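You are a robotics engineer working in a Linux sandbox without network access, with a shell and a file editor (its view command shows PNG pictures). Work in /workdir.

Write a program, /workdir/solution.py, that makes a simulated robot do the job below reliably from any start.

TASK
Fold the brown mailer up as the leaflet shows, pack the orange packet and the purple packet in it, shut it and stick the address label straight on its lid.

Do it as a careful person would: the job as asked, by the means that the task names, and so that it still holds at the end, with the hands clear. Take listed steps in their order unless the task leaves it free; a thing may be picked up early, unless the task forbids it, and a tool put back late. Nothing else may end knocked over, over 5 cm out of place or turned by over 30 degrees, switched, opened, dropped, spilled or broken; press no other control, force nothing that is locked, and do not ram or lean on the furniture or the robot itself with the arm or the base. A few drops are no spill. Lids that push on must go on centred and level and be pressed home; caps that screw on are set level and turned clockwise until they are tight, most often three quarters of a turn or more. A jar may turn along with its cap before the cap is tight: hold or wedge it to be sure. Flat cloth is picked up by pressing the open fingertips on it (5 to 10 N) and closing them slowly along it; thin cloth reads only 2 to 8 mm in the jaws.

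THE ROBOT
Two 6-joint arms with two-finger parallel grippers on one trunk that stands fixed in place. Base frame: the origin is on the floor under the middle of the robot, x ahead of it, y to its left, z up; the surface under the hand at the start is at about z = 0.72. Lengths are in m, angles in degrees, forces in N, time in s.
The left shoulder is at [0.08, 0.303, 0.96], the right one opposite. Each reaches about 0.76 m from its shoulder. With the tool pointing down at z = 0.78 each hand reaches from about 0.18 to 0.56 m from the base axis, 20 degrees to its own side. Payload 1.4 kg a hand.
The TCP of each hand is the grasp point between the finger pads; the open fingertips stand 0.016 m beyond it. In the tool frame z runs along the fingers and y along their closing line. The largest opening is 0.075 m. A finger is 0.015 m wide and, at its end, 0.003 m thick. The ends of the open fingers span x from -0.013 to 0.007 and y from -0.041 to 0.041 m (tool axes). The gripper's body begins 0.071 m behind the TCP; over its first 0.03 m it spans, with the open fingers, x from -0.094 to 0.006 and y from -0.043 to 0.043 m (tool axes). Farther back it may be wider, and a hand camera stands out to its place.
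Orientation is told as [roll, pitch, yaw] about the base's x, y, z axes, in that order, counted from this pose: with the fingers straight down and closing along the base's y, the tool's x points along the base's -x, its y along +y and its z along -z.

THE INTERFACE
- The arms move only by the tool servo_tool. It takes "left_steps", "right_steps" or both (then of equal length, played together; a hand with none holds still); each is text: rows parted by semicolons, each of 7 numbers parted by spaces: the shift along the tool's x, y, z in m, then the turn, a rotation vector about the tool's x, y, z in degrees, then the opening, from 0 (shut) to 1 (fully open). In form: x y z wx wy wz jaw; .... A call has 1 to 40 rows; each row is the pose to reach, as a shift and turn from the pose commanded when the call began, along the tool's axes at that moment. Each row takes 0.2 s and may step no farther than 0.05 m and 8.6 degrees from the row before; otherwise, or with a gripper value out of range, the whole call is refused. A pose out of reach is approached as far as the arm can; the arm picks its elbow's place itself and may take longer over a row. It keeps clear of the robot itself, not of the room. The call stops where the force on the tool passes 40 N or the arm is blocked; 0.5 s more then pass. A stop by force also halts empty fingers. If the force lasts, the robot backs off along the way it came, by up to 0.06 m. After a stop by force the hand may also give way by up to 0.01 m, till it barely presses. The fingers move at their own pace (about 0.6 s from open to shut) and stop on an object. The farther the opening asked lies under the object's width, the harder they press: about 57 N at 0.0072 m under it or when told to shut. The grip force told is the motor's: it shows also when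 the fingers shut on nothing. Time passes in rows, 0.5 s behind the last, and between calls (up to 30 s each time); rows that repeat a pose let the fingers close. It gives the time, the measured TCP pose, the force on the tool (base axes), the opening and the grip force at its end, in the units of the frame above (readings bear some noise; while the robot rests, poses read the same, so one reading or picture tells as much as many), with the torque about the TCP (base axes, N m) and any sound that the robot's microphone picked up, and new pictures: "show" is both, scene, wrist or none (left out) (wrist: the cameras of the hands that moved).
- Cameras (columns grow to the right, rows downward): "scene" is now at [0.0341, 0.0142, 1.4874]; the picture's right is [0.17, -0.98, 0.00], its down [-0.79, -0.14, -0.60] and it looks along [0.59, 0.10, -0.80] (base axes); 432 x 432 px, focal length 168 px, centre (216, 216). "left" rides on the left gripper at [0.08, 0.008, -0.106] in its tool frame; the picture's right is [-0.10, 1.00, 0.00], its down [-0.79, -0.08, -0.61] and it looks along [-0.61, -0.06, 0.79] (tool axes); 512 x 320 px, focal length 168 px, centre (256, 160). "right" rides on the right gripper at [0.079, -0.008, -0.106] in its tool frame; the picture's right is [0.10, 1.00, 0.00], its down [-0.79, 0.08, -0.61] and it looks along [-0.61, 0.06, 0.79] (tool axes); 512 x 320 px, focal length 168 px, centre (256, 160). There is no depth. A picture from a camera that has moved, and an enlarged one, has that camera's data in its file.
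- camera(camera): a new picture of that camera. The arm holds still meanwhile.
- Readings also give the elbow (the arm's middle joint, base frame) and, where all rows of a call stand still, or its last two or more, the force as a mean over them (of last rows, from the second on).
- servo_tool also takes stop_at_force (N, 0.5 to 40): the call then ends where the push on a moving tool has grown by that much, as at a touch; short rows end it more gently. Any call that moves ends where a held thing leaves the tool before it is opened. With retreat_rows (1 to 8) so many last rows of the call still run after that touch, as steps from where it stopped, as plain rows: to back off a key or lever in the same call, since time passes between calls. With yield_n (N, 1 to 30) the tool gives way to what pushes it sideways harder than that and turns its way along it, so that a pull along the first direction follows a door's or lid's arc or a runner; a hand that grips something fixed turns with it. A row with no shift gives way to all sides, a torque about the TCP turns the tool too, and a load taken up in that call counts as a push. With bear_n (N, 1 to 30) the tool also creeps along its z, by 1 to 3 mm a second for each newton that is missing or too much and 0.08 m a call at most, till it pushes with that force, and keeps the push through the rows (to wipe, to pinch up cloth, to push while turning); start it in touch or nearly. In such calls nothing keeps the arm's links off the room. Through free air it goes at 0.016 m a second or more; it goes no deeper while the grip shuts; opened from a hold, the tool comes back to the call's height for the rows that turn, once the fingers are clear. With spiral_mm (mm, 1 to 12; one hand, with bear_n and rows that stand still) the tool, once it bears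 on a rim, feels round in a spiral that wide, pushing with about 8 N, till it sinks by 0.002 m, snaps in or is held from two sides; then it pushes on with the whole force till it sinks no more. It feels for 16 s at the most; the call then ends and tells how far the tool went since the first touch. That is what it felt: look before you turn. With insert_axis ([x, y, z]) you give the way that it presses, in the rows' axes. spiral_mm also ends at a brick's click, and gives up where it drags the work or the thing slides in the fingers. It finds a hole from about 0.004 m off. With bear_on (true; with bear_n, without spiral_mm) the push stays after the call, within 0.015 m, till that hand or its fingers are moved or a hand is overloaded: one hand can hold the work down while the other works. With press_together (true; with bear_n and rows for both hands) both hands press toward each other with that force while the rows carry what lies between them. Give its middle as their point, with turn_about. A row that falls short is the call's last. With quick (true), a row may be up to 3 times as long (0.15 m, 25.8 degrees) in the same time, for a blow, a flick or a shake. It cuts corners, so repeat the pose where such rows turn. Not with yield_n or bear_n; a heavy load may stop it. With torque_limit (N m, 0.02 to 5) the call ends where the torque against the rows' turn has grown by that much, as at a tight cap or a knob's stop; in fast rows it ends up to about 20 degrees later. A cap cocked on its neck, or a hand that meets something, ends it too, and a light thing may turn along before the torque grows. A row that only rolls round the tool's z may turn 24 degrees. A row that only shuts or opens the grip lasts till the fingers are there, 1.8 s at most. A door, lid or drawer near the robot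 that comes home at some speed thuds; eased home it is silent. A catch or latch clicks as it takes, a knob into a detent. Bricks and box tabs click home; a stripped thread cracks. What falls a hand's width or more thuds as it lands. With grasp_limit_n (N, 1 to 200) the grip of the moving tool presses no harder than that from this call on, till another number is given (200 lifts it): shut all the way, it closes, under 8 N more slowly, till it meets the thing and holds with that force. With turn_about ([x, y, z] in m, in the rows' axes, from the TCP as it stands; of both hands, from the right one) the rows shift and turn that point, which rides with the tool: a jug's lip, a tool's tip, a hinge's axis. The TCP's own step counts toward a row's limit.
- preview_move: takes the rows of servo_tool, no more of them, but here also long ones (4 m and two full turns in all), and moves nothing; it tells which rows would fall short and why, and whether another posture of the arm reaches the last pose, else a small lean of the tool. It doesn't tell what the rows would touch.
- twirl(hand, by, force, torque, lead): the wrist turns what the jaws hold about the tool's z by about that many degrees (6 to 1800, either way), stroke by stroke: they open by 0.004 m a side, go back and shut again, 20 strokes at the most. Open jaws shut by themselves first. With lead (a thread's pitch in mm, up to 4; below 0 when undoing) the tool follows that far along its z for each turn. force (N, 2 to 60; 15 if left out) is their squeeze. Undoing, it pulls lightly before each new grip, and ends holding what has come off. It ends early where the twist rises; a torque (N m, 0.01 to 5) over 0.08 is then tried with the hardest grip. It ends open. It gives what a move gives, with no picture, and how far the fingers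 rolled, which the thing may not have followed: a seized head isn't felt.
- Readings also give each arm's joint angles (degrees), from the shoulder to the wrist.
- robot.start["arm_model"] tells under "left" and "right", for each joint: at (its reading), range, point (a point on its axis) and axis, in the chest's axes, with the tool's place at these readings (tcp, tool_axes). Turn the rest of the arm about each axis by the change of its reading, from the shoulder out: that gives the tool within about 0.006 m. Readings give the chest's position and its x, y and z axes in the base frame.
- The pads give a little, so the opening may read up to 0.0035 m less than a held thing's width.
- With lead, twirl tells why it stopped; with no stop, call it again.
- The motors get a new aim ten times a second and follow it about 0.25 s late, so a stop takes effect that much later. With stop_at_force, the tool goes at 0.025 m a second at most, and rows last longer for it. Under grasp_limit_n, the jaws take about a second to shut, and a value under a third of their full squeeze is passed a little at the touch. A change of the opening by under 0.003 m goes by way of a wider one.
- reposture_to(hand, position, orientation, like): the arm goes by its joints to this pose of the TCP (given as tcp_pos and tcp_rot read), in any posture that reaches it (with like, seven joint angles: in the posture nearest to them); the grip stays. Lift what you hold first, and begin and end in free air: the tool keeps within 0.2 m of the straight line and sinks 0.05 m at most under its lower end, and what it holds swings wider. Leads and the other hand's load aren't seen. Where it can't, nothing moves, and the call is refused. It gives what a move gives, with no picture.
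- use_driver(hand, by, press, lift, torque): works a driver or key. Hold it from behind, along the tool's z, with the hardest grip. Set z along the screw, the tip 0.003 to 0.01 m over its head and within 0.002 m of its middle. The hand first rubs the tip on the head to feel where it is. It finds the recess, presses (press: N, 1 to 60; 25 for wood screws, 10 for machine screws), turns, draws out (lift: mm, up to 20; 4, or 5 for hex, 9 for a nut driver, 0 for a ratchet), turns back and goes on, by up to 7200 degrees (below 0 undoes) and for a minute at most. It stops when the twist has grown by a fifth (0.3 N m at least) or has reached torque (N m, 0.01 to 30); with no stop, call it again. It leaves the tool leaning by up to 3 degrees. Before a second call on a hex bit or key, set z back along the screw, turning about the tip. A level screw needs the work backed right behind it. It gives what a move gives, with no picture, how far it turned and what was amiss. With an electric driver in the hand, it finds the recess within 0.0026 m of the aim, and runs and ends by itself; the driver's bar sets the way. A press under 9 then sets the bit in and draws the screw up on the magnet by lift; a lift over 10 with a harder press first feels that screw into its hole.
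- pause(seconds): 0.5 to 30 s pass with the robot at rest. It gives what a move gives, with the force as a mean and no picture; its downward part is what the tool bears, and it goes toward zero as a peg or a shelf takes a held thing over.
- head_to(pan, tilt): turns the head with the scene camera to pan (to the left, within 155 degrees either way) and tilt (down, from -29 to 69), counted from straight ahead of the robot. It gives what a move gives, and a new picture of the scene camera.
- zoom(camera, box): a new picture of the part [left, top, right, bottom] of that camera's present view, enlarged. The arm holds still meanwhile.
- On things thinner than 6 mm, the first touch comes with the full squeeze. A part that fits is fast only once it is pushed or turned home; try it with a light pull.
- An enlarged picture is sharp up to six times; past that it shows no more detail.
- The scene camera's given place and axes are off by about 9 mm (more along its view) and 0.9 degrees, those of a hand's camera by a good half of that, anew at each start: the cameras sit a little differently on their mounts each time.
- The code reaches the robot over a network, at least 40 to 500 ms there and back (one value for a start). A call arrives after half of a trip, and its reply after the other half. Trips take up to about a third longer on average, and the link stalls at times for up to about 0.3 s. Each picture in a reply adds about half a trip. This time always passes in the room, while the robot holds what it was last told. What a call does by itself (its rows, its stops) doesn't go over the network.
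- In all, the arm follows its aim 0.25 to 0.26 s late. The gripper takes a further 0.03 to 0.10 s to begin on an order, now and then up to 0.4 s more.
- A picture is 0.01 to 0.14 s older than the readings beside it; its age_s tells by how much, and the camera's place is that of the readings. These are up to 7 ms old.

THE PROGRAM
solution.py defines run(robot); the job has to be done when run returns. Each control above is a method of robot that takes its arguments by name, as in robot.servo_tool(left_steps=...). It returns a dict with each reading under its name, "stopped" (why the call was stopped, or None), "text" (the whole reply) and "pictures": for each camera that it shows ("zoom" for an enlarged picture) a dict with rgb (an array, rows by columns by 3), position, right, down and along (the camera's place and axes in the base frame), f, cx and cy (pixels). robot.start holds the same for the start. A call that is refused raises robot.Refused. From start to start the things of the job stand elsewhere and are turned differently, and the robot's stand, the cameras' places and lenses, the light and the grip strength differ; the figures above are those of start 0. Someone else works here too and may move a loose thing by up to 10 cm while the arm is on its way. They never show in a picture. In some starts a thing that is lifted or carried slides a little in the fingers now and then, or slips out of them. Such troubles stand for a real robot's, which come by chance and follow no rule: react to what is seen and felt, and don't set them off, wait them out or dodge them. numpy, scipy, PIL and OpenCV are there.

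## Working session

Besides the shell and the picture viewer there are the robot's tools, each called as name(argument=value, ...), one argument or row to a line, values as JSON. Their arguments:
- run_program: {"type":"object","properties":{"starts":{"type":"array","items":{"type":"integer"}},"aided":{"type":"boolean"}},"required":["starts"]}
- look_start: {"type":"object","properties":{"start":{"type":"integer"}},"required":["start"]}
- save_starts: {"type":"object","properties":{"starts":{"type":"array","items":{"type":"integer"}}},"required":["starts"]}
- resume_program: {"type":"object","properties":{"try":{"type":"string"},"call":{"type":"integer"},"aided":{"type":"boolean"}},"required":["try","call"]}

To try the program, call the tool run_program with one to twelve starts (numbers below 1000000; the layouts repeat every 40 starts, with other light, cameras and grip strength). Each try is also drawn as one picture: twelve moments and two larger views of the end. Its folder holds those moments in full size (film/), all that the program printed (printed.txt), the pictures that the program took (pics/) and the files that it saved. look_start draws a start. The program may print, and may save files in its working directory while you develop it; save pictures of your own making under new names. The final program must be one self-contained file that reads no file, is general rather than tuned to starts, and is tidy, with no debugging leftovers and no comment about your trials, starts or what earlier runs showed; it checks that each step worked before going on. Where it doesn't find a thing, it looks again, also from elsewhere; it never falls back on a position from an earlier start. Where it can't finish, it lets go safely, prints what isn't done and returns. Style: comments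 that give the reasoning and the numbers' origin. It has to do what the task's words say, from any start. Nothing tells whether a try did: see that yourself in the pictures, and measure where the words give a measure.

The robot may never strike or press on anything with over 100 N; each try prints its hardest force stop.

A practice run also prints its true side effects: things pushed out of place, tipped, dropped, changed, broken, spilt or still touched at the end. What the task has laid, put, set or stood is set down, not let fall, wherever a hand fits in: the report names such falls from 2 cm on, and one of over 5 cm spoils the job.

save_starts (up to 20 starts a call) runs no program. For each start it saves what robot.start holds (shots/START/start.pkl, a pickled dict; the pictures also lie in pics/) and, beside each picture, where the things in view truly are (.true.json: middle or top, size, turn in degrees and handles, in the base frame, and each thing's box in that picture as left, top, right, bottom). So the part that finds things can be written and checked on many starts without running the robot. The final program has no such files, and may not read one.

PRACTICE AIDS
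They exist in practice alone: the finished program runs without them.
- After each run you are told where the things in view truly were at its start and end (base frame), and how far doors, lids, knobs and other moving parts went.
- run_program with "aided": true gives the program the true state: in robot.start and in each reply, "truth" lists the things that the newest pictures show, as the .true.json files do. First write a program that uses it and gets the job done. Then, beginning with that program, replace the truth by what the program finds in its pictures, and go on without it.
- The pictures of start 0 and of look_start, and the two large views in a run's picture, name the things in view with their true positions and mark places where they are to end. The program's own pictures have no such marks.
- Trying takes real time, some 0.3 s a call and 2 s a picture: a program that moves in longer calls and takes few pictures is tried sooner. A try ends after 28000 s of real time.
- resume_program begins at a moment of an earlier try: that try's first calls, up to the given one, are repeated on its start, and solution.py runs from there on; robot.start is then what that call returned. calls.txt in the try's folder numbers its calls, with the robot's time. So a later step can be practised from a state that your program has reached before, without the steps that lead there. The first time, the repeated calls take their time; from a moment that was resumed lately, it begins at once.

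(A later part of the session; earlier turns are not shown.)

```bash
cd /workdir && cat src/65_things.py src/71_placing.py
```

```text
# ------------------------------------------------------ what is on the table

PACKET = np.array([92.0, 48, 16])
PACKET_SHAPE, LABEL_SHAPE = rectangle(-46, 46, -24, 24), rectangle(-30, 30, -35, 35)
PACKET_TINTS = {"orange": np.array([0.53, 0.88]), "purple": np.array([0.28, -0.55])}
FEEDER_HEIGHT = 75.0


def coloured(picture, colour, full=0.45):
    """1 from the share `full` of the packet's tint on; print and glare can pale it that much."""
    tint = PACKET_TINTS[colour]
    return np.clip(picture.tint @ tint / (tint @ tint) / full, 0, 1)


def white(picture):
    """Near 1 for the brightest colourless things in view."""
    blue = picture.smooth[..., 2]
    plain = (np.linalg.norm(picture.tint, axis=-1) < 0.14) | (blue > 235)
    return plain * np.clip(3 * blue / np.percentile(blue, 99.5) - 1.4, 0, 1)


def find(rig, what, likeness, outline, heights, near, side):
    """The pose of a flat oblong thing. It stands out by 0.9 or more; parts of the leaflet do by up to 0.65."""
    def likeliest(picture, middle=WORK_MIDDLE, reach=WORK_REACH):
        return match_outline(picture, likeness(picture), outline, heights, middle, reach, 4, range(0, 180, 12))[0]

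    def places():
        """Where it was last seen, its half of the table, each part of the table, and what the hands' cameras show."""
        if near is not None:
            yield near, "scene"
        yield likeliest(rig.close_up((WORK_MIDDLE[0] + 40, 260 * side, TABLE_Z), 360)), "scene"
        rig.park(*HANDS)
        for y, x in product(side * np.array((140, 400, -140, -400)), (330, 610)):
            yield likeliest(rig.close_up((x, y, TABLE_Z), 230), (x, y), (150, 150)), "scene"
        for hand in HANDS:
            yield likeliest(rig.hand_picture(hand)), hand

    best = 0.68, None
    for place, camera in places():
        picture = rig.close_up(place @ (0, 0, heights[-1]), 140, camera)
        pose, contrast = match_outline(picture, likeness(picture), outline, heights, place.p, (15, 15), 0.7,
                                       place.yaw + np.arange(-15, 16))
        best = max(best, (contrast, pose), key=lambda found: found[0])
        if contrast > 0.8:
            break
    if best[1] is None:
        raise Failed(f"the {what} is not to be seen")
    return best[1]


def find_packet(rig, colour, near=None):
    return find(rig, colour + " packet", lambda picture: coloured(picture, colour), PACKET_SHAPE, (0, PACKET[2]), near, 1)


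def find_label(rig, near=None):
    """The label on its feeder, which gives it out toward the robot."""
    label = find(rig, "label", white, LABEL_SHAPE, (FEEDER_HEIGHT,), near, -1)
    return on_table(*label.p[:2], wrap(label.yaw + 90, 180) - 90)


class Table:
    """A map of the table in cells of 5 mm; rows follow y and columns x."""

    CELL = 5
    x, y = np.meshgrid(np.arange(60, 900, CELL), np.arange(-620, 620, CELL))

    def __init__(self, picture, loose):
        """`loose` holds the outlines of the job's own things; all else that is not mat has to stay as it is."""
        mat = picture.from_above(picture.card, on_table(0, 0, 0), self.x[0], self.y[:, 0]) < -0.3
        mat = cv2.morphologyEx(mat.astype(np.uint8), cv2.MORPH_OPEN, np.ones((3, 3)))
        rows = mat.any(1) & (abs(self.y[:, 0]) < 380)
        self.edge = np.percentile(self.x[0, mat[rows].argmax(1)], 25) - self.CELL / 2
        taken = (mat == 0) & (self.x > self.edge + 10) & (self.area(loose, 20) == 0)
        taken = cv2.morphologyEx(taken.astype(np.float32), cv2.MORPH_OPEN, np.ones((3, 3)))
        self.taken = np.maximum(taken, self.x < 140)        # the robot's stand

    def area(self, outlines, margin=0, origin=None, shape=None):
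        origin = (self.x[0, 0], self.y[0, 0]) if origin is None else origin
        cells = np.zeros(shape or self.x.shape, np.float32)
        for outline in outlines:
            cv2.fillPoly(cells, [np.rint((outline - origin) / self.CELL).astype(np.int32)], 1)
        return cv2.dilate(cells, cv2.getStructuringElement(cv2.MORPH_ELLIPSE, (2 * margin // self.CELL + 1,) * 2))

    def overlap(self, cells, outlines, margin=0):
        """For each place of the outlines' origin, how many square mm of `cells` they cover."""
        kernel = self.area(outlines, margin, np.full(2, -70 * self.CELL), (141, 141))
        return cv2.filter2D(cells.astype(np.float32), -1, kernel, borderType=cv2.BORDER_REPLICATE) * self.CELL ** 2

    def distance(self, point):
        return np.hypot(self.x - point[0], self.y - point[1])

    def cheapest(self, cost):
        return np.array([self.x.flat[cost.argmin()], self.y.flat[cost.argmin()], TABLE_Z])

    def card_on_mat(self, picture):
        """picture.card without the table's wooden rim and whatever else looks like card beside the mat."""
        pixels = np.moveaxis(np.indices(picture.card.shape)[::-1], 0, -1)
        cells = (picture.on_level(pixels, TABLE_Z)[..., :2] - (self.x[0, 0], self.y[0, 0])) / self.CELL
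        beside = np.maximum(cv2.dilate(self.taken, np.ones((3, 3))), self.x < self.edge + 7)
        return np.where(sample(beside, cells) > 0.5, np.minimum(picture.card, 0), picture.card)


def outline_at(pose, outline):
    return outline @ pose.R[:2, :2].T + pose.p[:2]


# ------------------------------------------------- laying the mailer ready
# All folds are within reach of both arms only when the front wall faces the robot, and the
# floor's middle is 360 to 400 mm ahead of it.

BLANK_MIDDLE = np.array([0, 45.0, 0])
NEAREST = 315                       # with the mailer any nearer, a hand at its front would meet the robot's chest
# Around the mailer, the hands and their cameras come lower than a packet and than the feeder here:
LOW_ROOM = both_halves([(160, -150), (160, -65), (222, -65), (222, 150), (150, 230), (80, 268)])
HIGH_ROOM = both_halves([(265, -150), (295, -110), (295, 45), (268, 135), (238, 200), (150, 240), (60, 278)])


def nearer_hand(y):
    return "left" if y > 0 else "right"


def work_place(table, packets):
    """Where the blank is best folded."""
    # The finger that lifts the front wall must come down either well on the table or well off it.
    ahead = max(382, table.edge + 125) if table.edge < 275 else np.clip(382, table.edge + 62, table.edge + 88)
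    turned = Pose(R=rz(-90))
    on_packets = table.overlap(table.area([outline_at(packet, PACKET_SHAPE) for packet in packets]), [outline_at(turned, LOW_ROOM)])
    cost = (0.1 * table.overlap(table.taken, [outline_at(turned, HIGH_ROOM)]) + 6 * (on_packets > 50) + 0.001 * on_packets
            + ((table.x - ahead) / 3) ** 2 + ((table.y - 30) / 22) ** 2 + 1e4 * (table.x < NEAREST))
    x, y, _ = table.cheapest(cost)
    # The nearer hand does the work on the front and back walls; its end of the mailer is turned toward it.
    return on_table(x, y, -90 + SIDE[nearer_hand(y)] * np.interp(x, (320, 370), (0, 5)))


def sweep(yaw, by):
    """The outlines of the blank as it turns about its middle."""
    return [outline_at(Pose(R=rz(yaw + part)), BLANK_SHAPE - BLANK_MIDDLE[:2]) for part in np.linspace(0, by, 25)]


def turning_place(table, blank, home, packets):
    """Where the blank's middle has room for the turn that is left, and that turn."""
    short, options = wrap(home.yaw - blank.yaw), []
    for by in (short, short - 360 * np.sign(short))[:1 + (abs(short) > 140)]:
        outlines = sweep(blank.yaw, by)
        cost = (0.3 * table.overlap(table.taken, outlines, 15) + 0.006 * table.overlap(table.x < table.edge, outlines)
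                + 0.05 * table.overlap(table.area([outline_at(packet, PACKET_SHAPE) for packet in packets]), outlines, 10)
                + 0.5 * table.distance(blank @ BLANK_MIDDLE) + 0.4 * table.distance(home @ BLANK_MIDDLE) + abs(by))
        options.append((cost.min(), by, table.cheapest(cost)))
    return min(options)[:0:-1]


def pressing_at(hand, point):
    """A hand that presses on a point of the table; far out it leans toward its shoulder."""
    way = point - arm_base(hand)
    ahead, far = atan2(way[1], way[0]), np.interp(np.hypot(*way[:2]), (370, 600), (0, 1))
    return hand_at(point, ahead + SIDE[hand] * 70 * far, 36 * far, ahead + 180)


def drag(rig, paths, press=8.0):
    """Press with shut fingertips, and take what lies under them along each hand's path. The tips
    grip it with a friction of 1, the table with 0.4. They go 20 mm at a time, and after each such
    stage the aim is set anew by how high they lie and how far they trail."""
    rig.move(30, **{hand: [(path[0].shifted(z * Z), 0) for z in (90, 12)] for hand, path in paths.items()})
    rig.move(5, **{hand: path[0].shifted(-4 * Z) for hand, path in paths.items()})
    # The tips creep ahead of what is under them, so they go a little farther than it has to.
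    paths = {hand: path + [path[-1].shifted(unit(path[-1].p - path[-2].p + 1e-9) * min(8, np.linalg.norm(path[-1].p - path[0].p) / 4))]
             for hand, path in paths.items()}
    corners = [{hand: (pose, 0) for hand, pose in zip(paths, poses)} for poses in zip(*paths.values())]
    stages = [stage for start, end in zip(corners, corners[1:]) for stage in steps_between(start, end, 20, 90)]
    extra, ways = {hand: np.zeros(3) for hand in paths}, {}
    stages += stages[-1:] * 2
    for before, stage in zip(corners[:1] + stages, stages):
        goals = {hand: Pose((*pose.p[:2], rig.tip(hand).p[2]), pose.R) for hand, (pose, _) in stage.items()}
        if stage is not before:
            ways = {hand: stage[hand][0].p - before[hand][0].p for hand in paths}
        rig.move(8, **{hand: pushing(hand, goal, extra[hand] + press * (0.4 * ways[hand] / (np.linalg.norm(ways[hand]) + 1) - Z))
                       for hand, goal in goals.items()})
        for hand, goal in goals.items():
            extra[hand] += 0.1 * (goal.p - rig.tip(hand).p) * (1, 1, 0)
            extra[hand] *= min(1, 6 / (np.linalg.norm(extra[hand]) + 1e-9))
    rig.move(15, **{hand: [pushing(hand, rig.tip(hand), -press * Z), rig.tip(hand).shifted(2 * Z),
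                           rig.tip(hand).shifted(90 * Z)] for hand in paths})


def stroke_on_blank(table, blank, middle, by):
    """Both hands' paths that bring the flat blank as far toward `middle` and the turn `by` as one hold allows."""
    start = blank @ Pose(BLANK_MIDDLE)
    poses = [start.toward(Pose(middle, rz(blank.yaw + by)), share) @ Pose(-BLANK_MIDDLE) for share in np.linspace(0, 1, 9)]
    spots = [(0, 225), (0, 170), (0, -80), *both_halves([(165, 0), (115, 0), (100, -78), (100, 78), (92, 165)])]
    tracks = [np.array([pose @ (*spot, CARD) for pose in poses]) for spot in spots]
    options = []
    for left, right in permutations(tracks, 2):
        reach = np.array([np.linalg.norm((track - arm_base(hand))[:, :2], axis=1) for hand, track in zip(HANDS, (left, right))])
        room = np.min([left[:, 1] - right[:, 1] - 170, np.linalg.norm(left - right, axis=1) - 225, 570 - reach.max(0),
                       reach.min(0) - 220, np.minimum(left[:, 0], right[:, 0]) - max(table.edge + 20, 270)], 0)
        count = np.argmin(np.r_[room > 0, False])
        options.append((count, room[:count + 1].min(), left, right))
    count, _, *best = max(options, key=lambda option: option[:2])
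    return {hand: [pressing_at(hand, point) for point in track[:max(count, 3)]] for hand, track in zip(HANDS, best)}


def slide_packet(rig, packet, goal):
    """Draw a packet to `goal` under the fingertips, which reach farther than the jaws."""
    hand = min(HANDS, key=lambda hand: np.linalg.norm(packet.p - arm_base(hand)))
    # Pressed ahead of its middle, the packet would tip over its long edge.
    spot = packet @ (*unit(packet.R.T @ (goal - packet.p) + 1e-9)[:2] * (8, -7), PACKET[2] + 1)
    path = []
    for share in np.linspace(0, 1, 4):
        point = spot + share * (goal - packet.p)
        way = point - arm_base(hand)
        ahead, lean = atan2(way[1], way[0]), np.interp(np.hypot(*way[:2]), (400, 650), (0, 45))
        path.append(hand_at(point, ahead + SIDE[hand] * 80, lean, ahead + 180))
    drag(rig, {hand: path}, 5)
    rig.park(hand)


def clear_packets(rig, table, packets, needed):
    """Slide the packets out of the outlines `needed`, to the nearest free places within reach."""
    for _ in range(5):
        cells = {colour: table.area([outline_at(packet, PACKET_SHAPE)]) for colour, packet in packets.items()}
        in_way = [colour for colour in packets if (cells[colour] * table.area(needed)).sum() > 8]
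        if not in_way:
            return
        colour = max(in_way, key=lambda colour: abs(packets[colour].p[1]))
        packet, other = packets[colour], sum(cells.values()) - cells[colour]
        shape = [outline_at(Pose(R=packet.R), PACKET_SHAPE)]
        reach = np.minimum(*(table.distance(arm_base(hand)) for hand in HANDS))
        cost = (0.3 * table.overlap(table.taken + other + (table.x < table.edge), shape, 20)
                + 0.3 * table.overlap(table.area(needed), shape, 12) + table.distance(packet.p)
                + 2 * np.maximum(reach - 580, 0) + 2 * np.maximum(260 - reach, 0))
        slide_packet(rig, packet, table.cheapest(cost))
        packets |= {colour: find_packet(rig, colour) for colour in packets}


def is_at(box, home, within):
    return abs(box.p[0] - home.p[0]) < within and abs(box.p[1] - home.p[1]) < 1.5 * within and abs(wrap(box.yaw - home.yaw)) < 1 + within / 3


def lay_ready(bench):
    """Turn and slide the flat blank to where it is folded."""
    rig, table, packets = bench.rig, bench.table, bench.packets
    bench.home = home = work_place(table, packets.values())
    for attempt in attempts(16, "the mailer does not slide into place"):
        middle, by = turning_place(table, bench.box, home, packets.values())
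        clear_packets(rig, table, packets, [outline_at(home, LOW_ROOM), outline_at(bench.box, BLANK_SHAPE)])
        if is_at(bench.box, home, 6 + attempt / 2):
            return
        if abs(by) < 20:
            middle = home @ BLANK_MIDDLE
        elif np.linalg.norm(middle - bench.box @ BLANK_MIDDLE) > 35:
            by = 0
        paths = stroke_on_blank(table, bench.box, middle, np.clip(by, -70, 70))
        drag(rig, paths)
        rig.park(*HANDS)
        bench.box, _ = search_blank(rig.table_picture())
        bench.look()
        packets |= {colour: find_packet(rig, colour, packet) for colour, packet in packets.items()}


def square_up(bench, within=10):
    """Slide the partly folded mailer back to its place, by its flat sides or by the tops of its side walls."""
    for attempt in range(3):
        if is_at(bench.box, bench.home, 12 if attempt else within):
            return
        paths = {}
        for hand in HANDS:
            bench.let_go(hand)
            spot = (Pose((79, -15, 57), stance(180, 22, -16)) if bench.side(hand)["outer"] > 80
                    else Pose((160, -8, CARD), stance(180, 4, -3)))
            paths[hand] = [bench.box.toward(bench.home, share) @ bench.mirrored(hand, spot) for share in (0, 0.5, 1)]
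        drag(bench.rig, paths)
        bench.box = bench.home
        bench.go({hand: [ASIDE] for hand in HANDS})
        bench.look()
```

```bash
cd /workdir && cat src/72_walls.py src/74_ears.py
```

```text
# ------------------------------------------------------ front and back walls
# Card springs back: a crease keeps only a share of the bend that it was given. It is not
# springy at the end, though, and stays wherever it is left within 20 degrees under that set.

KEPT = 0.6                          # the share of its bend that a crease keeps...
SETTING_S = 8                       # ...after it has been held bent for this long
OVERBEND = 88 / KEPT
OTHER = {"left": "right", "right": "left"}


def hold_down(bench, hand, pose, opening=0.0, way=None, is_held=False, force=14):
    """Pin the mailer to the table with this hand alone. Unless the other hand has it in its jaws
    meanwhile, look before that whether it is still there, and afterwards where it has slid to."""
    way = [(point, opening) for point in (ASIDE, *(way or [pose.shifted(85 * Z)]), pose.shifted(9 * Z))]
    for holder in HANDS:
        bench.let_go(holder)
    for _ in () if is_held else attempts(4, "the mailer does not lie still"):
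        square_up(bench, 15)
        bench.go({hand: way[:2]})
        if not bench.has_moved():
            break
        bench.rig.move(**{hand: bench.rig.aim(hand).shifted(60 * Z)})
    bench.go({hand: way[1:]})
    # The tips bear first, so that leaning on does not drag the mailer.
    bench.go({hand: [(pose.shifted(-2 * Z), opening, -push * Z) for push in (0, force)]}, 5)
    bench.ways_out[hand] = way[-2::-1]
    if not is_held:
        bench.look()


def hold_floor(bench, hand):
    """Let this hand take over the holding, unless it holds the mailer already."""
    if hand not in bench.ways_out or not is_at(bench.box, bench.home, 18):
        hold_down(bench, hand, Pose((22, 13, CARD), stance(182, 34, -15)))


def pinch_up(bench, hand, tilt, lean):
    """Lift the flat front wall with one hand: one finger pins the floor behind the crease, the
    other closes on the wall's edge 65 mm away, and the hand rocks back on the first finger from
    `tilt` to `lean`. Returns the tilt that suits the next pinch."""
    def rocked(angle, width):
        return placed((50, -42, CARD), stance(180, 8, angle), (0, -width / 2, 0))

    press, span, wide = (0, 0, -14), 65, 74
    start, end = rocked(tilt, wide), rocked(lean / 2, span)
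    bench.go({hand: [(start.shifted(z * Z), wide) for z in (30, 8)]})
    bench.go({hand: [(start.shifted(-2 * Z), wide), (start.shifted(-2 * Z), wide, press)]}, 5)
    bench.go({hand: [(rocked(tilt, span), span - 20, press)]}, rest=3, grasp_limit_n=14)
    width = bench.rig.width(hand)
    # If the jaws shut too far, either the pinning finger bore too lightly or the other passed over the edge.
    amiss = (width < span - 3) * (1 if bench.tip(hand).p[1] - width / 2 < -103 else -1.5)
    bench.go({hand: [(rocked(a, span - a / 10), span - 20, press) for a in np.linspace(tilt, lean, 6)[1:]]})
    bench.go({hand: [(end, span - 20, press), (end, wide), (end, wide), (rocked(lean / 3, wide).shifted(10 * Z), wide)]})
    bench.go({hand: [(start.shifted((60, 0, 60)), wide)]}, grasp_limit_n=200)
    return tilt + amiss


def press_over(bench, hand, on_wall, side, most):
    """Press the back (`side` 1) or front (-1) wall on to the angle `most`, which the tips' place tells.
    Its ears meet the flat side panels at 135 degrees and have to bend back, which takes 10 to 20 N."""
    force, outward = 3.0, 0.0
    while force < 22:
        _, y, z = bench.tip(hand).p
        angle = atan2(z - CARD / 2, side * y - 52.5) + 2
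        if angle > most - 0.5:
            break
        normal, along = np.array([(0, -side * sin(angle), cos(angle)), (0, side * cos(angle), sin(angle))])
        # The tips creep along the card under any slanting push, so the push is steered against that.
        outward += 0.1 * (on_wall(angle).p - bench.tip(hand).p) @ along
        force += np.clip((most - angle) / 4, 1.2, 2.5)
        bench.go({hand: [(on_wall(angle + 3), 0, force * normal + outward * along)]}, 8, rest=3)
    bench.rig.wait(SETTING_S)


def on_front_wall(angle):
    """The fingers' side against the wall's edge, or, once it leans in, their tips on its face."""
    depth = np.interp(angle, (35, 60, 105, 150), (18, 20, 13, 10))
    wall, axes = folded("front", {"front": angle}), stance(180, 28, np.interp(angle, (105, 150), (0, -8)))
    if angle < 102:
        return placed(wall @ (40, -107.2, 0), axes, flank(-1, depth))
    return placed(wall @ (40, depth - 107.2, 0), axes, flank(-1, 0) + (angle > 135) * front_edge(0))


def draw_front_wall_up(bench, hand, rest):
    """Low down, the wall's edge only rises by friction, with a finger that pushes hard on it. This
    is done beside the thumb notch, nearly in line with the holding hand, or the mailer would turn."""
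    def on_edge(angle, clear=0.0):
        edge = folded("front", {"front": angle}) @ (24, -107.2 - clear, 0)
        return placed(edge, stance(180, 20, lean), flank(-1, min(depth + max(angle - 45, 0) / 2.5, 20)))

    # The finger leans under the edge as far as the robot's chest lets it.
    lean, depth = np.interp(bench.box.p[0], (312, 370), (6, -11)), min(54.7 * sin(rest) - 4, 16)
    for _ in range(5):
        bench.go({hand: [on_edge(rest, 10).shifted(50 * Z)]})
        bench.rig.get_in_step(hand)
        bench.go({hand: [on_edge(rest, 10).shifted(z * Z) for z in (12, 6, 0)]})
        if bench.rig.arms[hand].in_step:
            break
        lean += 4
    bench.go({hand: [on_edge(rest)] + [(on_edge(a), 0, np.interp(a, (30, 88), (9, 5)) * Y)
                                       for a in (rest, *np.linspace(rest, 88, 8))]}, 7, rest=10)
    bench.go({hand: [on_edge(70), on_edge(45, 8), on_edge(45, 8).shifted(45 * Z), ASIDE]}, 20)


def push_front_wall(bench, hand, rest, most):
    start = on_front_wall(rest).shifted(-12 * Y)
    bench.go({hand: [start.shifted(50 * Z), start]})
    bench.go({hand: [(on_front_wall(a), 0, 3.5 * np.array((0, sin(max(a, 80)), cos(max(a, 80)))))
                     for a in np.arange(140, rest, -14)[::-1]]}, 8)
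    press_over(bench, hand, on_front_wall, -1, most)
    end = on_front_wall(70)
    bench.go({hand: [on_front_wall(120), on_front_wall(95), end, end.shifted(50 * Z), ASIDE]}, 20)


def raise_front_wall(bench):
    hand, most, tilt, enough = nearer_hand(bench.home.p[1]), OVERBEND, -3, 14
    for attempt in attempts(16, "the front wall does not stay up"):
        rest = bench.angles["front"]
        if rest > 84.5 - (most - OVERBEND) / 5:
            break
        if rest < enough:
            bench.let_go(OTHER[hand])
            square_up(bench, 22)
            tilt, enough = pinch_up(bench, hand, tilt, 33 if attempt else 26), 14
            bench.look(hand, {"front": 15})
            continue
        if OTHER[hand] not in bench.ways_out or not is_at(bench.box, bench.home, 24):
            hold_down(bench, OTHER[hand], Pose((46, 48, CARD), stance(180, 40, -1)), 64)
        if rest < 36:
            draw_front_wall_up(bench, hand, rest)
            bench.look(hand, {"front": 48})
            # If the finger has missed the edge, another pinch has to lift it higher.
            enough = 23
        else:
            push_front_wall(bench, hand, rest, most)
            most += np.clip((87 - bench.look(hand, {"front": 89})["front"]) / KEPT, 0, 5)
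    bench.let_go(OTHER[hand])
    square_up(bench, 9)


def on_wing_edge(angle, depth, clear=0.0, sag=0.0):
    """The fingers at the wing's far edge, by which the lid and the back wall are lifted as one."""
    wing = folded("wing", {"back": angle, "lid": sag})
    axes = stance(*blend(angle, {8: (70, -5, -30), 22: (75, 0, -42), 32: (78, 5, -42), 55: (80, 10, -30), 100: (85, 12, -5)}))
    if angle > 90:
        return placed(wing @ (86, 198 - depth, -clear), axes, front_edge(0))
    return placed(wing @ (86, 198 + clear, 0), axes, front_edge(depth))


def swing_back_wall(bench, hand, rest):
    bench.go({hand: [on_wing_edge(rest + 12, 0, 20).shifted(60 * X), on_wing_edge(rest, 0, 15),
                     on_wing_edge(rest, 30, 12), on_wing_edge(rest, 30)]}, 15)
    bench.go({hand: [(on_wing_edge(a, np.interp(a, (rest, 90), (30, 22)), sag=7), 0, -1.5 * Y)
                     for a in np.linspace(rest, 140, 10)]}, 8)
    bench.rig.wait(SETTING_S)
    bench.go({hand: [*(on_wing_edge(a, 22) for a in (125, 110, 95, 80, 70)), on_wing_edge(70, 0).shifted(70 * X)]})


def on_back_wall(angle, force=0.0):
    axes = stance(*blend(angle, {65: (90, 48, 15), 90: (90, 45, 8), 130: (90, 25, -5)}))
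    pose = placed(folded("back", {"back": angle}) @ (55, 97, 0), axes, front_edge(0))
    return pose, 0, force * np.array((0, -sin(angle), cos(angle)))


def push_back_wall(bench, hand, rest, most):
    behind = on_back_wall(min(rest, 82) - 12)[0]
    way = [Pose((165, 40, 115), stance(100, 30, -10)), Pose(behind.p + (90, 16, 22), stance(90, 35, -5)),
           Pose(behind.p + (40, 12, 12), stance(90, 45, 5)), behind]
    bench.go({hand: way})
    bench.go({hand: [on_back_wall(a, 3) for a in np.arange(136, rest, -14)[::-1]]}, 8)
    press_over(bench, hand, lambda angle: on_back_wall(angle)[0], 1, most)
    bench.go({hand: [on_back_wall(a) for a in np.arange(most - 20, 80, -20)] + way[::-1] + [ASIDE]}, 15)


def hold_flat_side(bench, hand, is_held=False):
    """The lid will swing over all of the floor, so the mailer is held from beside it, with fingers
    wide apart, or it would turn about them. The hand's camera passes over the lid's wing."""
    if hand not in bench.ways_out or not is_at(bench.box, bench.home, 30):
        hold_down(bench, hand, hand_at((160, -7, CARD), 17, 21, 17), 72, is_held=is_held, force=17)


def break_back_crease(bench):
    """No finger gets under the flat lid. So the back wall is pinned, and the floor is lifted
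    by the front wall instead; once the floor is down again, the lid stands off the table."""
    def gripping(lift, depth=25):
        front = bench.angles["front"] - min(lift / 3, 18)
        wall = crease("back", lift).inverse() @ folded("front", {"front": front})
        return Pose(wall @ (50, depth - 107.2, CARD / 2), wall.R @ rx(90) @ stance(180, 29, 0))

    hand = nearer_hand(bench.home.p[1])
    for attempt in attempts(4, "the back wall does not lift"):
        hold_down(bench, OTHER[hand], Pose((48, 76, CARD), stance(180, 32, -4)))
        bench.go({hand: [(gripping(0, depth), 36) for depth in (-25, 25)]})
        bench.go({hand: [gripping(0)]}, rest=3)
        bench.go({hand: [(gripping(a), 0, 3 * np.array((0, sin(a), cos(a)))) for a in range(8, 49, 8)]}, 12, rest=22)
        bench.go({hand: [gripping(a) for a in (38, 28)]}, 15)
        bench.let_go(OTHER[hand])
        # The work so far has pushed the mailer away, maybe with its flap against something.
        bench.box = bench.box.shifted(np.clip(bench.home.p[0] - bench.box.p[0], -25, -3) * X)
        bench.go({hand: [gripping(a) for a in (24, 10, 0)]}, 12)
        # The lid outweighs the floor, which has to be held before it is let go.
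        hold_flat_side(bench, OTHER[hand], is_held=True)
        bench.go({hand: [(gripping(0, depth), 30) for depth in (25, 25, -25)] + [ASIDE]})
        if bench.look(hand, {"back": 28})["back"] > 19 - attempt:
            break


def raise_back_wall(bench):
    hand, most = nearer_hand(bench.home.p[1]), OVERBEND
    for attempt in attempts(8, "the back wall does not stay up"):
        rest = bench.angles["back"]
        if rest > 87 - attempt:
            break
        hold_flat_side(bench, OTHER[hand])
        if rest < 62:
            swing_back_wall(bench, hand, rest)
            # A lid that is too low gets pressed down rather than lifted.
            if bench.look(hand, {"back": 78})["back"] < 26:
                break_back_crease(bench)
        else:
            push_back_wall(bench, hand, rest, most)
            most += np.clip((88 - bench.look(hand, {"back": 89})["back"]) / KEPT, 0, 4)
    bench.let_go(OTHER[hand])


# -------------------------------------------------------------------- ears

# Strokes that turn an ear in: the side from which the hand comes and to which it leaves, and by
# the ear's angle, the stance in which only the fingertips touch the card. The wing above the
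# back ear is in the way, so that ear is pushed half way from behind it and then from in front.
EAR_STROKES = {
    "back ear": [((45, 0, 30), {-40: (90, 45, 10), 0: (90, 45, 10), 40: (88, 50, 5), 70: (82, 56, -8), 110: (80, 60, -16)}),
                 ((10, -20, 70), {30: (172, 34, -26), 90: (180, 42, -26), 154: (190, 42, -20)})],
    "front ear": [((10, 0, 70), {-40: (180, 20, -24), 0: (180, 20, -24), 45: (180, 38, -14), 90: (165, 44, -10),
                                 154: (145, 46, -4)})]}


def turn_ear(bench, hand, ear):
    """The tip pushes low on the ear; higher up it would tip the wall over instead."""
    side = 1 if ear == "back ear" else -1

    def on_ear(angle, force=0.0):
        along, inward = np.array([(cos(angle), -side * sin(angle), 0), (-sin(angle), -side * cos(angle), 0)])
        height = np.interp(angle, (40, 75, 140), (8, 20, 15))
        return Pose((80, side * 52.5, height) + 36 * along - 5 * inward, stance(*blend(angle, stroke))), 0, force * inward

    def leaving(angle):
        pose = on_ear(angle)[0]
        return [pose, Pose(pose.p + away, pose.toward(ASIDE, 0.3).R)]

    for away, stroke in EAR_STROKES[ear]:
        first, last = min(stroke), max(stroke)
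        if first < 0:
            first = min(first, int(bench.side(hand)[ear]) - 22)
        bench.go({hand: leaving(first)[::-1]})
        bench.go({hand: [on_ear(a, 3 if a < 60 else 2) for a in range(first + 25, last, 18)]}, 8)
        bench.follow(hand, [on_ear(last, 2)])
        bench.rig.wait(SETTING_S if last > 150 else 2)
        bench.go({hand: [on_ear(a * last) for a in (0.85, 0.7, 0.55)] + leaving(0.45 * last - 10)}, 15)


def turn_ears(bench, hand):
    hold_floor(bench, OTHER[hand])
    for _ in attempts(4, f"the {hand} ears do not stay turned in"):
        ears = [ear for ear in EAR_STROKES if bench.side(hand)[ear] < 78]
        if not ears:
            break
        for ear in ears:
            turn_ear(bench, hand, ear)
        bench.go({hand: [ASIDE]})
        bench.look(hand, dict.fromkeys(ears, 90))
```

```bash
cd /workdir && cat src/76_sides.py src/78_flaps.py src/80_packets.py src/88_label.py
```

```text
# -------------------------------------------------------------- side walls

def side_panel(outer, bend):
    """The inner wall's pose; `bend` is that of the two creases at the wall's top together."""
    top = min(0.8 * bend, 80)
    return folded("inner", {"outer": outer, "top": top, "inner": bend - top})


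def lift_inner_wall(bench, hand):
    """Push on the flat side's free edge and carry it up in an arc. With 5 to 8 N that breaks the top
    crease; less would break the outer one, and more the inner one. Returns whether it has."""
    def on_edge(outer, bend, clear=0.0, force=0.0, up=0.0):
        axes = stance(90, np.interp(outer + bend, (0, 12, 50), (3, 2, -22)), -23)
        return placed(side_panel(outer, bend) @ (197.7 + clear, -10, 0) + (level + up) * Z, axes, flank(1, 0)), 0, -force * X

    level = 0.0
    for attempt in range(4):
        bench.go({hand: [on_edge(0, 0, 8, up=z) for z in (50, 7)]})
        bench.go({hand: [on_edge(0, 0, 8, up=-3 - level)]}, 2)
        level += bench.tip(hand).p[2] - on_edge(0, 0)[0].p[2] - 0.2 * attempt
        bench.go({hand: [on_edge(0, 0, 8)] + [on_edge(0, 0, -2, 7, up) for up in (0, 0, -2)]}, 6)
        if bench.tip(hand).p[0] < 190:
            continue
        # At first the tip reaches no lower than the card, and would soon slip off it. After a short
        # lift the edge stays 2 mm above the table, and the tip gets a hold that lasts.
        bench.go({hand: [on_edge(1, 6, 0, 7), on_edge(1, 4, 0, 4), on_edge(1, 3, 0, 1), on_edge(1, 2, 5), on_edge(0, 0, 6, up=-1),
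                         on_edge(0, 0, 5), on_edge(0, 0, -2, 7), on_edge(0, 0, -2, 7)]}, 5)
        bench.go({hand: [on_edge(o, b, 0, f) for o, b, f in ((2, 8, 7), (6, 20, 7), (8, 30, 7), (8, 45, 7), (8, 58, 5))]}, 8, rest=10)
        # A tip that has slipped off the edge has run on to where it was aimed.
        held = np.linalg.norm(bench.rig.tip(hand).p - bench.rig.aim(hand).p) > 5
        bench.go({hand: [on_edge(8, 58, 15)]})
        if held:
            return True
    bench.go({hand: [ASIDE]})
    return False


def carry_side_up(bench, hand):
    """Take the lifted inner wall in the jaws, and pull the outer wall upright by it."""
    def astride(bend, depth, opening, clear=0.0):
        """The outer finger's pad on the free edge, `depth` up from its tip."""
        return placed(side_panel(0, bend) @ (197.7 + clear, -10, 0), stance(90, 0, -24), (0, -opening / 2, -depth)), opening

    def gripping(outer, bend, depth=23):
        axes = stance(90, 90 - outer - bend, np.interp(outer, (0, 45, 90), (-24, -31, -34)))
        return placed(side_panel(outer, bend) @ (197.7, -10, CARD / 2), axes, (0, 0, -depth))

    end = gripping(0, 90, 20)
    bench.go({hand: [astride(40, 0, 50, 25), astride(18, 14, 70, 10)]})
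    bench.go({hand: [(*astride(b, 14, w), -2 * X) for b, w in ((18, 66), (32, 60), (46, 50), (60, 40), (75, 26))]
              + [astride(90, 20, 10)]}, 8)
    bench.go({hand: [end]}, rest=3)
    if bench.rig.width(hand) > 1:
        bench.go({hand: [(gripping(o, 90 - 0.88 * o), 0, 3 * np.array((-sin(o), 0, cos(o))))
                         for o in range(15, 91, 15)]}, 8, rest=15)
        end = gripping(45, 45)
        bench.go({hand: [gripping(68, 32), end]}, 12)
    bench.go({hand: [(end, 20), (end, 20), (end.shifted(35 * Z), 20), ASIDE.shifted(20 * Z)]}, 12)


def raise_side(bench, hand):
    hold_floor(bench, OTHER[hand])
    side = bench.side(hand)
    for _ in attempts(5, f"the {hand} side wall does not come up"):
        if side["outer"] > 28:
            break
        if side["top"] + side["inner"] > 18 or lift_inner_wall(bench, hand):
            carry_side_up(bench, hand)
        side = bench.look(hand, {"outer": 48, "top": 36, "inner": 3})


def right_walls(bench, hand):
    """The side only rolls over ears that stand level, and only past a wing that is behind it."""
    def at_front(y, z):
        return Pose((68, y, z), stance(180, 35, -12))

    def behind_wing(x, y, z):
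        return placed((x, y, z), stance(85, 12, -8), front_edge(0))

    def at_wing(y):
        return placed((108, y, 130), stance(150, 20, -35), flank(-1, 0))

    high = ASIDE.shifted(20 * Z)
    for attempt in range(4):
        side = bench.side(hand)
        wing = folded("wing", side) @ (108, 180, CARD)
        if side["front"] < 85 - attempt:
            bench.go({hand: [at_front(-95, 110), at_front(-95, 42)]})
            bench.go({hand: [(at_front(-56, 42), 0, 2 * Y)] * 2 + [at_front(-95, 42)]}, 8)
            bench.go({hand: [at_front(-95, 110), high]})
        elif side["back"] > 83 and wing[1] > 51:
            break
        if side["back"] <= 83:
            far = wing[1] + 22
            bench.go({hand: [behind_wing(150, 40, 175), behind_wing(86, far, 175), behind_wing(86, far, 118)]})
            bench.go({hand: [(behind_wing(86, 49 - 2 * attempt, 122), 0, -1.5 * Y)] * 4 + [behind_wing(86, 78, 122)]}, 8)
            bench.go({hand: [behind_wing(100, 78, 180), behind_wing(150, 40, 180), high]})
        elif wing[1] <= 51:
            bench.go({hand: [at_wing(10), at_wing(30)]})
            bench.go({hand: [at_wing(52 + 2 * attempt)] * 2 + [at_wing(20)]}, 5)
            bench.go({hand: [high]})
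        bench.look(hand, {"front": 88, "back": 86})


def roll_over(bench, hand):
    """Roll the side over the ears, and pinch the double wall until its tabs sink into their slots."""
    def on_inner(outer, bend, out, opening=0.0):
        """The inner finger's tip on the inner wall's outer face, 10 mm from its free edge."""
        corner = np.interp(outer + bend, (150, 210), (3.3, 0))
        return placed(side_panel(outer, bend) @ (187.7, -12, 0), stance(90, out, -33), (0, opening / 2 + corner, 0))

    def astride(opening, deeper=0.0):
        """The outer pad where the outer wall's face belongs. The double wall is 10 mm thick."""
        return Pose((84.7 - max(opening, 10) / 2, y, z - 3), stance(90, 0, -33)) @ Pose(deeper * Z), opening

    clicks, side = bench.rig.clicks, bench.side(hand)
    if side["outer"] + side["top"] + side["inner"] < 125:
        rest = min(side["outer"] - 2, 45)
        start = on_inner(rest, 90 - rest, 12).shifted(25 * X)
        bench.go({hand: [start.shifted(35 * Z), start]})
        bench.go({hand: [(on_inner(o, b, out, w), w, -2 * X) for o, b, out, w in (
            (rest, 90 - rest, 12, 0), (70, 54, 12, 25), (85, 66, 18, 58), (90, 84, 24, 74))]}, 12)
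    else:
        # A side that has sprung back out lies on the ears, and the outer finger stands it up again.
        bench.go({hand: [(on_inner(90, 90, 24, 60).shifted((x, 0, z)), 60) for x, z in ((45, 50), (45, 6), (0, 6))]}, 12)
    bench.go({hand: [(on_inner(90, b, out, w), w) for b, out, w in (
        (90, 24, 60), (110, 17, 53), (135, 9, 43), (150, 4, 33))]}, 8)
    _, y, z = bench.tip(hand).p
    bench.go({hand: [astride(24)]}, 8, rest=25)
    for _ in range(5):
        # The slots give the tabs 1 mm of play, and they would skid right across. So the jaws
        # stroke the inner wall down, both while they shut and while they open again.
        bench.go({hand: [astride(19), astride(15)]})
        bench.go({hand: [astride(opening, 1.5 * row) for row, opening in enumerate(np.linspace(14, 7.5, 8), 1)]})
        bench.go({hand: [astride(*stroke) for stroke in ((10, 13), (13, 14.5), (16, 13), (20, 11))]})
        if bench.rig.clicks > clicks:
            break
    end, _ = astride(10)
    bench.go({hand: [(end, 30)] * 2 + [(end.shifted(100 * Z), 30), ASIDE.shifted(20 * Z)]}, 15)


def press_wall_top(bench, hand):
    """A wall that stays up without a click has its tabs only just in the slots."""
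    top = Pose((76, -12, 56), stance(90, 0, -33))
    bench.go({hand: [top.shifted(z * Z) for z in (60, 10)]})
    bench.go({hand: [top] + [(top.shifted(-2 * Z), 0, -10 * Z)] * 3 + [top.shifted(5 * Z)]}, 6)
    bench.go({hand: [top.shifted(60 * Z), ASIDE.shifted(20 * Z)]})


def roll_side(bench, hand):
    clicks = bench.rig.clicks
    for _ in attempts(5, f"the {hand} wall's tabs do not take"):
        right_walls(bench, hand)
        roll_over(bench, hand)
        if bench.rig.clicks == clicks and bench.look(hand, {"outer": 52, "top": 45, "inner": 60})["outer"] > 80:
            press_wall_top(bench, hand)
        if bench.rig.clicks > clicks:
            break
    bench.lock(hand, {"front ear": 89, "back ear": 89, "outer": 90, "top": 82, "inner": 98})
    bench.look()


# --------------------------------------------------------------- lid wings

def bend_wing(bench, hand, most):
    lid = bench.side(hand)

    def on_wing(angle, force=0.0):
        wing = folded("wing", lid | {"wing": angle})
        axes = stance(*blend(angle, {-40: (150, 55, 5), 0: (150, 55, 0), 60: (150, 58, -20), 160: (150, 61, -34)}))
        return Pose(wing @ (104, 143, -4), axes), 0, force * wing.R[:, 2]

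    start, end = on_wing(-45)[0], on_wing(60)[0]
    bench.go({hand: [Pose(start.p + (50, -5, 10), start.toward(ASIDE, 0.5).R), start]})
    bench.go({hand: [on_wing(a, 4 if a < 60 else 3) for a in range(-20, 151, 24)]}, 8)
    bench.follow(hand, [on_wing(most, 3)])
    bench.rig.wait(SETTING_S)
    bench.go({hand: [on_wing(a) for a in (140, 115, 90)] + [end, ASIDE]}, 15)


def fold_wing(bench, hand):
    held = Pose((1, -9, CARD), stance(188, 27, -5))
    hold_down(bench, OTHER[hand], held, way=[held.shifted((0, -50, 80)), held.shifted((0, -10, 60))])
    for attempt in attempts(3, f"the {hand} wing does not stay folded"):
        bend_wing(bench, hand, 165 + 4 * attempt)
        if bench.look(hand, {"wing": 94})["wing"] > 84:
            break
    bench.let_go(OTHER[hand])


# ----------------------------------------------------------------- packets

GENTLE_GRIP_N = 6                   # the full squeeze crushes a packet


def reach_room(hand, tip):
    """Like joint_room, but an elbow that is nearly straight has only millimetres left, and the
    corners of the gripper's body, of its camera and of the wrist have to stay off the robot's stand."""
    nearest = (tip @ [(-94, 0, -122), (100, 0, -148), (-44, 0, -205)])[:, 0].min()
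    return min(joint_room(hand, tip), inverse(hand, tip)[2] - JOINT_LOW[2] - 13, (nearest - 130) / 2)


def packet_grip(bench, packet):
    """The hand, and its pose in the packet's frame, that suit both the pick and the mailer best."""
    options = []
    for hand, frame, lean in product(HANDS, (packet, packet @ Pose(R=rz(180))), range(15, 31, 5)):
        grip = hand_at((-8, 0, 5), 0, lean, 180)
        laid = bench.box @ Pose(R=rz(90 - 90 * SIDE[hand]))
        room = min(reach_room(hand, pose @ grip) for pose in (frame, frame.shifted(60 * Z), laid))
        options.append((min(room, 25) - abs(lean - 22) / 10, hand, frame, grip))
    return max(options, key=lambda option: option[0])


def carry_in(bench, hand, frame, grip, layer):
    """Take the packet at `frame` and lay it in the tray. The hand comes in from the front, under
    the wings. Returns whether the jaws still had the packet down there."""
    def packet_at(x, y, z):
        return bench.box @ Pose((-x * SIDE[hand], y, z), rx(9) @ rz(90 - 90 * SIDE[hand]))

    def holding(x, y, z):
        return packet_at(x, y, z) @ grip

    rig, pick, level, is_laid = bench.rig, frame @ grip, CARD + layer * PACKET[2] + 3, False
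    rig.move(15, **{hand: pick})
    rig.move(rest=5, grasp_limit_n=GENTLE_GRIP_N, **{hand: (pick, 0)})
    if abs(rig.width(hand) - PACKET[1]) > 6:
        rig.move(15, **{hand: [(pick, FULL_OPENING), pick.shifted(70 * Z)]})
    else:
        # It is carried low, so that it would not fall far. The wrist cannot roll through a yaw of 180.
        lifted, waiting = frame.shifted(32 * Z), packet_at(200, -60, 32)
        halfway = Pose((lifted.p + waiting.p) / 2, rz((lifted.yaw + waiting.yaw) / 2))
        rig.move(20, **{hand: [pose @ grip for pose in (lifted, halfway, waiting)]})
        bench.has_moved()
        beside, ahead, high, low = holding(165, -60, 75), holding(-4, -60, 75), holding(-4, -14, 70), holding(-4, 0, level)
        rig.move(20, **{hand: [holding(175, -60, 32), beside]})
        if rig.width(hand) > PACKET[1] - 6:
            rig.move(20, **{hand: [ahead, high]})
            rig.move(10, rest=2, **{hand: [holding(-4, -4, level + 12), low]})
            is_laid = rig.width(hand) > PACKET[1] - 6
            rig.move(rest=2, **{hand: (low, 56)})
            rig.move(12, **{hand: [holding(-4, -3, level + 20), (high, 10), ahead, beside]})
    rig.move(grasp_limit_n=200, **{hand: (rig.aim(hand).shifted(30 * Z), FULL_OPENING)})
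    rig.park(hand)
    return is_laid


def is_packed(bench, colour, layer, is_laid):
    """Whether the packet's top shows well within the walls. Glare can make it as pale as the card;
    then what the jaws felt has to do."""
    picture = bench.rig.close_up(bench.box.p, 110)
    packet, contrast = match_outline(picture, coloured(picture, colour, 1), PACKET_SHAPE, (CARD + (layer + 1) * PACKET[2],),
                                     (0, 0), (45, 35), 1.5, range(0, 180, 5), bench.box)
    return (abs(outline_at(bench.box.inverse() @ packet, PACKET_SHAPE)) < (78, 54)).all() if contrast > 0.17 else is_laid


def pack(bench, colour, layer):
    rig = bench.rig
    rig.park(*HANDS)
    for attempt in attempts(10, f"the {colour} packet does not go in"):
        packet = find_packet(rig, colour)
        room, hand, frame, grip = packet_grip(bench, packet)
        # A packet that is out of easy reach, or that keeps being missed, is drawn nearer to the mailer.
        if room < 4 or attempt % 4 == 3:
            slide_packet(rig, packet, packet.p + 80 * unit(bench.box @ (-250, 0, 0) - packet.p))
            continue
        rig.move(35, **{hand: ((frame @ grip).shifted(70 * Z), FULL_OPENING)})
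        # From above it, the hand's own camera tells whether the packet is still there.
        picture = rig.hand_picture(hand)
        frame, contrast = match_outline(picture, coloured(picture, colour), PACKET_SHAPE, (0, PACKET[2]), frame.p, (15, 15), 1,
                                        frame.yaw + np.arange(-9, 10, 1.5))
        if contrast < 0.6:
            rig.park(hand)
            continue
        is_laid = carry_in(bench, hand, frame, grip, layer)
        bench.look()
        if is_packed(bench, colour, layer, is_laid):
            return


# --------------------------------------------------------------- the label
# Its frame stands on the table under its middle; it is fed out toward -y.

LID_HEIGHT = 55.5
LABEL_PLACE = Pose((18, 1, 0))      # on the lid, a little right of its middle, as in the leaflet
LABEL_PITCH = 50                    # flatter than this, the gripper's body would meet the table
LABEL_BITE = 14                     # how much of the label lies between the pads


def holding_label(frame, grip, y, z, opening=0.0, pitch=LABEL_PITCH, depth=0.0):
    """The waypoint that has the lower pad at (0, y, z) of `frame`, `depth` from its tip, and the label
    pointing along +y and `pitch` degrees down. `grip` is the hand's pose in the label's frame."""
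    return frame @ Pose((0, y, z), rx(-pitch)) @ grip.shifted((0, 35 - LABEL_BITE + depth, opening / 2)), opening


def label_grip(hand, label):
    """Fingers one above the other, turned aside in the label's plane if the robot's stand is in the way."""
    def grip(swing):
        return Pose((0, LABEL_BITE - 35, 0), rz(swing) @ rx(-90) @ rz(90 - 90 * SIDE[hand]))

    def merit(swing):
        poses = [holding_label(label, grip(swing), y, FEEDER_HEIGHT + z)[0] for y, z in ((-50, -10), (-15, 5), (0, 85))]
        return min(*(reach_room(hand, pose) for pose in poses), 14) - abs(swing) / 8

    return grip(max(range(-30, 31, 10), key=merit))


def take_label(rig, hand, label):
    """The label's free end stands 21 mm out from the feeder. The lower finger bends it up, so that
    the hand can grip it from above, and the hand peels the rest off the backing."""
    def under_edge(y, z, opening=44):
        return holding_label(label, grip, y - 35, FEEDER_HEIGHT + z, opening, depth=LABEL_BITE)

    for _ in attempts(4, "the label does not stay where it was seen"):
        label = find_label(rig, label)
        grip = label_grip(hand, label)
        rig.move(25, **{hand: under_edge(-22, 60)})
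        picture = rig.hand_picture(hand)
        label, contrast = match_outline(picture, white(picture), LABEL_SHAPE, (FEEDER_HEIGHT,), label.p, (10, 10), 0.7,
                                        label.yaw + np.arange(-5, 6))
        if contrast > 0.6:
            break
        rig.park(hand)
    if rig.move(20, stop_at_force=25, **{hand: under_edge(-22, -8)}):
        raise Failed("the label's end does not stand free")
    rig.settle(hand, *under_edge(0, -8))
    # Pushed edge on, the label would shoot off. So the finger rises before it follows the edge's arc.
    y, z = 21 * (1 - cos(LABEL_PITCH)), 21 * sin(LABEL_PITCH)
    rig.move(5, **{hand: [under_edge(0, 11), under_edge(y, z)]})
    rig.move(3, rest=3, **{hand: under_edge(y, z, 0)})
    rig.move(5, **{hand: [under_edge(y + on, z + up, 0) for on, up in ((5, 15), (12, 30), (15, 50), (15, 80))]})
    return grip


def see_label(rig, plane, height=0.0):
    """The label's pose in a plane, near that plane's origin, or None."""
    picture = rig.close_up(plane @ (0, 0, height), 130)
    pose, contrast = match_outline(picture, white(picture), LABEL_SHAPE, (height,), (0, 0), (35, 35), 0.7, range(-30, 31), plane)
    return pose if contrast > 0.6 else None


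def lay_label(bench, hand, grip):
    """The label hangs straight on from the pads, 56 mm of it. Its far edge is set on the lid first,
    and the rest laid down from there. The other hand presses that end on and then holds the
    mailer, which weighs less than it takes to peel the lower finger off the glue."""
    def holding(y, z, *more):
        return holding_label(bench.box @ LABEL_PLACE, grip, y, LID_HEIGHT + z, *more)

    rig, helper = bench.rig, OTHER[hand]
    middle = bench.mirrored(helper, LABEL_PLACE).p + LID_HEIGHT * Z
    far_end, behind = Pose(middle + 21 * Y, stance(180, 24, 4)), Pose(middle + (10, 43, 0), stance(150, 48, 23))
    rig.move(20, **{hand: holding(-4, 60)})
    for y, z in ((-4, 42), (-14, 27), (-19, 14), (-21, 7)):
        rig.settle(hand, *holding(y, z))
    bench.go({helper: [(far_end.shifted(by), 8) for by in ((100, 10, 60), (0, 0, 40), (0, 0, 12))]})
    bench.go({helper: [(far_end, 8)] + [(far_end.shifted(-2 * Z), 8, -6 * Z)] * 4 + [(far_end.shifted(10 * Z), 8)]}, 5)
    hold_down(bench, helper, behind, way=[behind.shifted(25 * Z)], is_held=True, force=7)
    rig.move(6, **{hand: [holding(-23, 5, opening, pitch) for pitch, opening in ((60, 10), (75, 20), (85, 20))]
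                   + [holding(-52, 8, 24, 85), holding(-62, 20, 24, 80)]})
    rig.move(20, **{hand: holding(-75, 70, 24, 65)})
    rig.park(hand)
    bench.let_go(helper)


def press_label(bench, hand, label):
    """Dab it down all over; wiping would drag the mailer along."""
    spots = [bench.mirrored(hand, label @ Pose((0, y, LID_HEIGHT))).p for y in (0, 10, 20, 29, -10, -20, -29)]
    for opening in (8, 42):
        poses = [Pose(spot, stance(90, 0, -20)) for spot in spots]
        bench.go({hand: [(poses[0].shifted(30 * Z), opening)]})
        bench.has_moved()
        bench.go({hand: [(pose.shifted(z * Z), opening, -force * Z) for pose in poses
                         for z, force in ((7, 0), (0, 5), (0, 5), (7, 0))]}, 8)
    bench.go({hand: [poses[0].shifted(60 * Z)]})


def stick_label(bench):
    rig, held = bench.rig, None
    rig.park(*HANDS)
    label = find_label(rig)
    hand = nearer_hand(label.p[1])
    # The wrist only rolls far enough if the mailer's front is turned toward that shoulder.
    bench.home = on_table(max(400, bench.table.edge + 75), 25 * SIDE[hand], -90 - 26 * SIDE[hand])
    for _ in attempts(4, "the label does not go on"):
        bench.look()
        square_up(bench, 16)
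        rig.park(*HANDS)
        # A label that was held and is not on the lid may still be on the finger.
        if not held:
            grip = take_label(rig, hand, label)
        # Held nearly level, the label shows the scene camera how it sits in the fingers.
        rig.move(20, **{hand: [holding_label(bench.box @ LABEL_PLACE, grip, -16, z, pitch=pitch)
                               for z, pitch in ((150, LABEL_PITCH), (90, 20))]})
        held = see_label(rig, rig.tip(hand) @ grip.inverse())
        if held:
            bench.look()
            lay_label(bench, hand, held.inverse() @ rig.tip(hand))
        rig.park(*HANDS)
        bench.look()
        stuck = see_label(rig, bench.box @ LABEL_PLACE, LID_HEIGHT + 2)
        if stuck:
            break
    press_label(bench, hand, bench.box.inverse() @ stuck)
    rig.park(hand)
```

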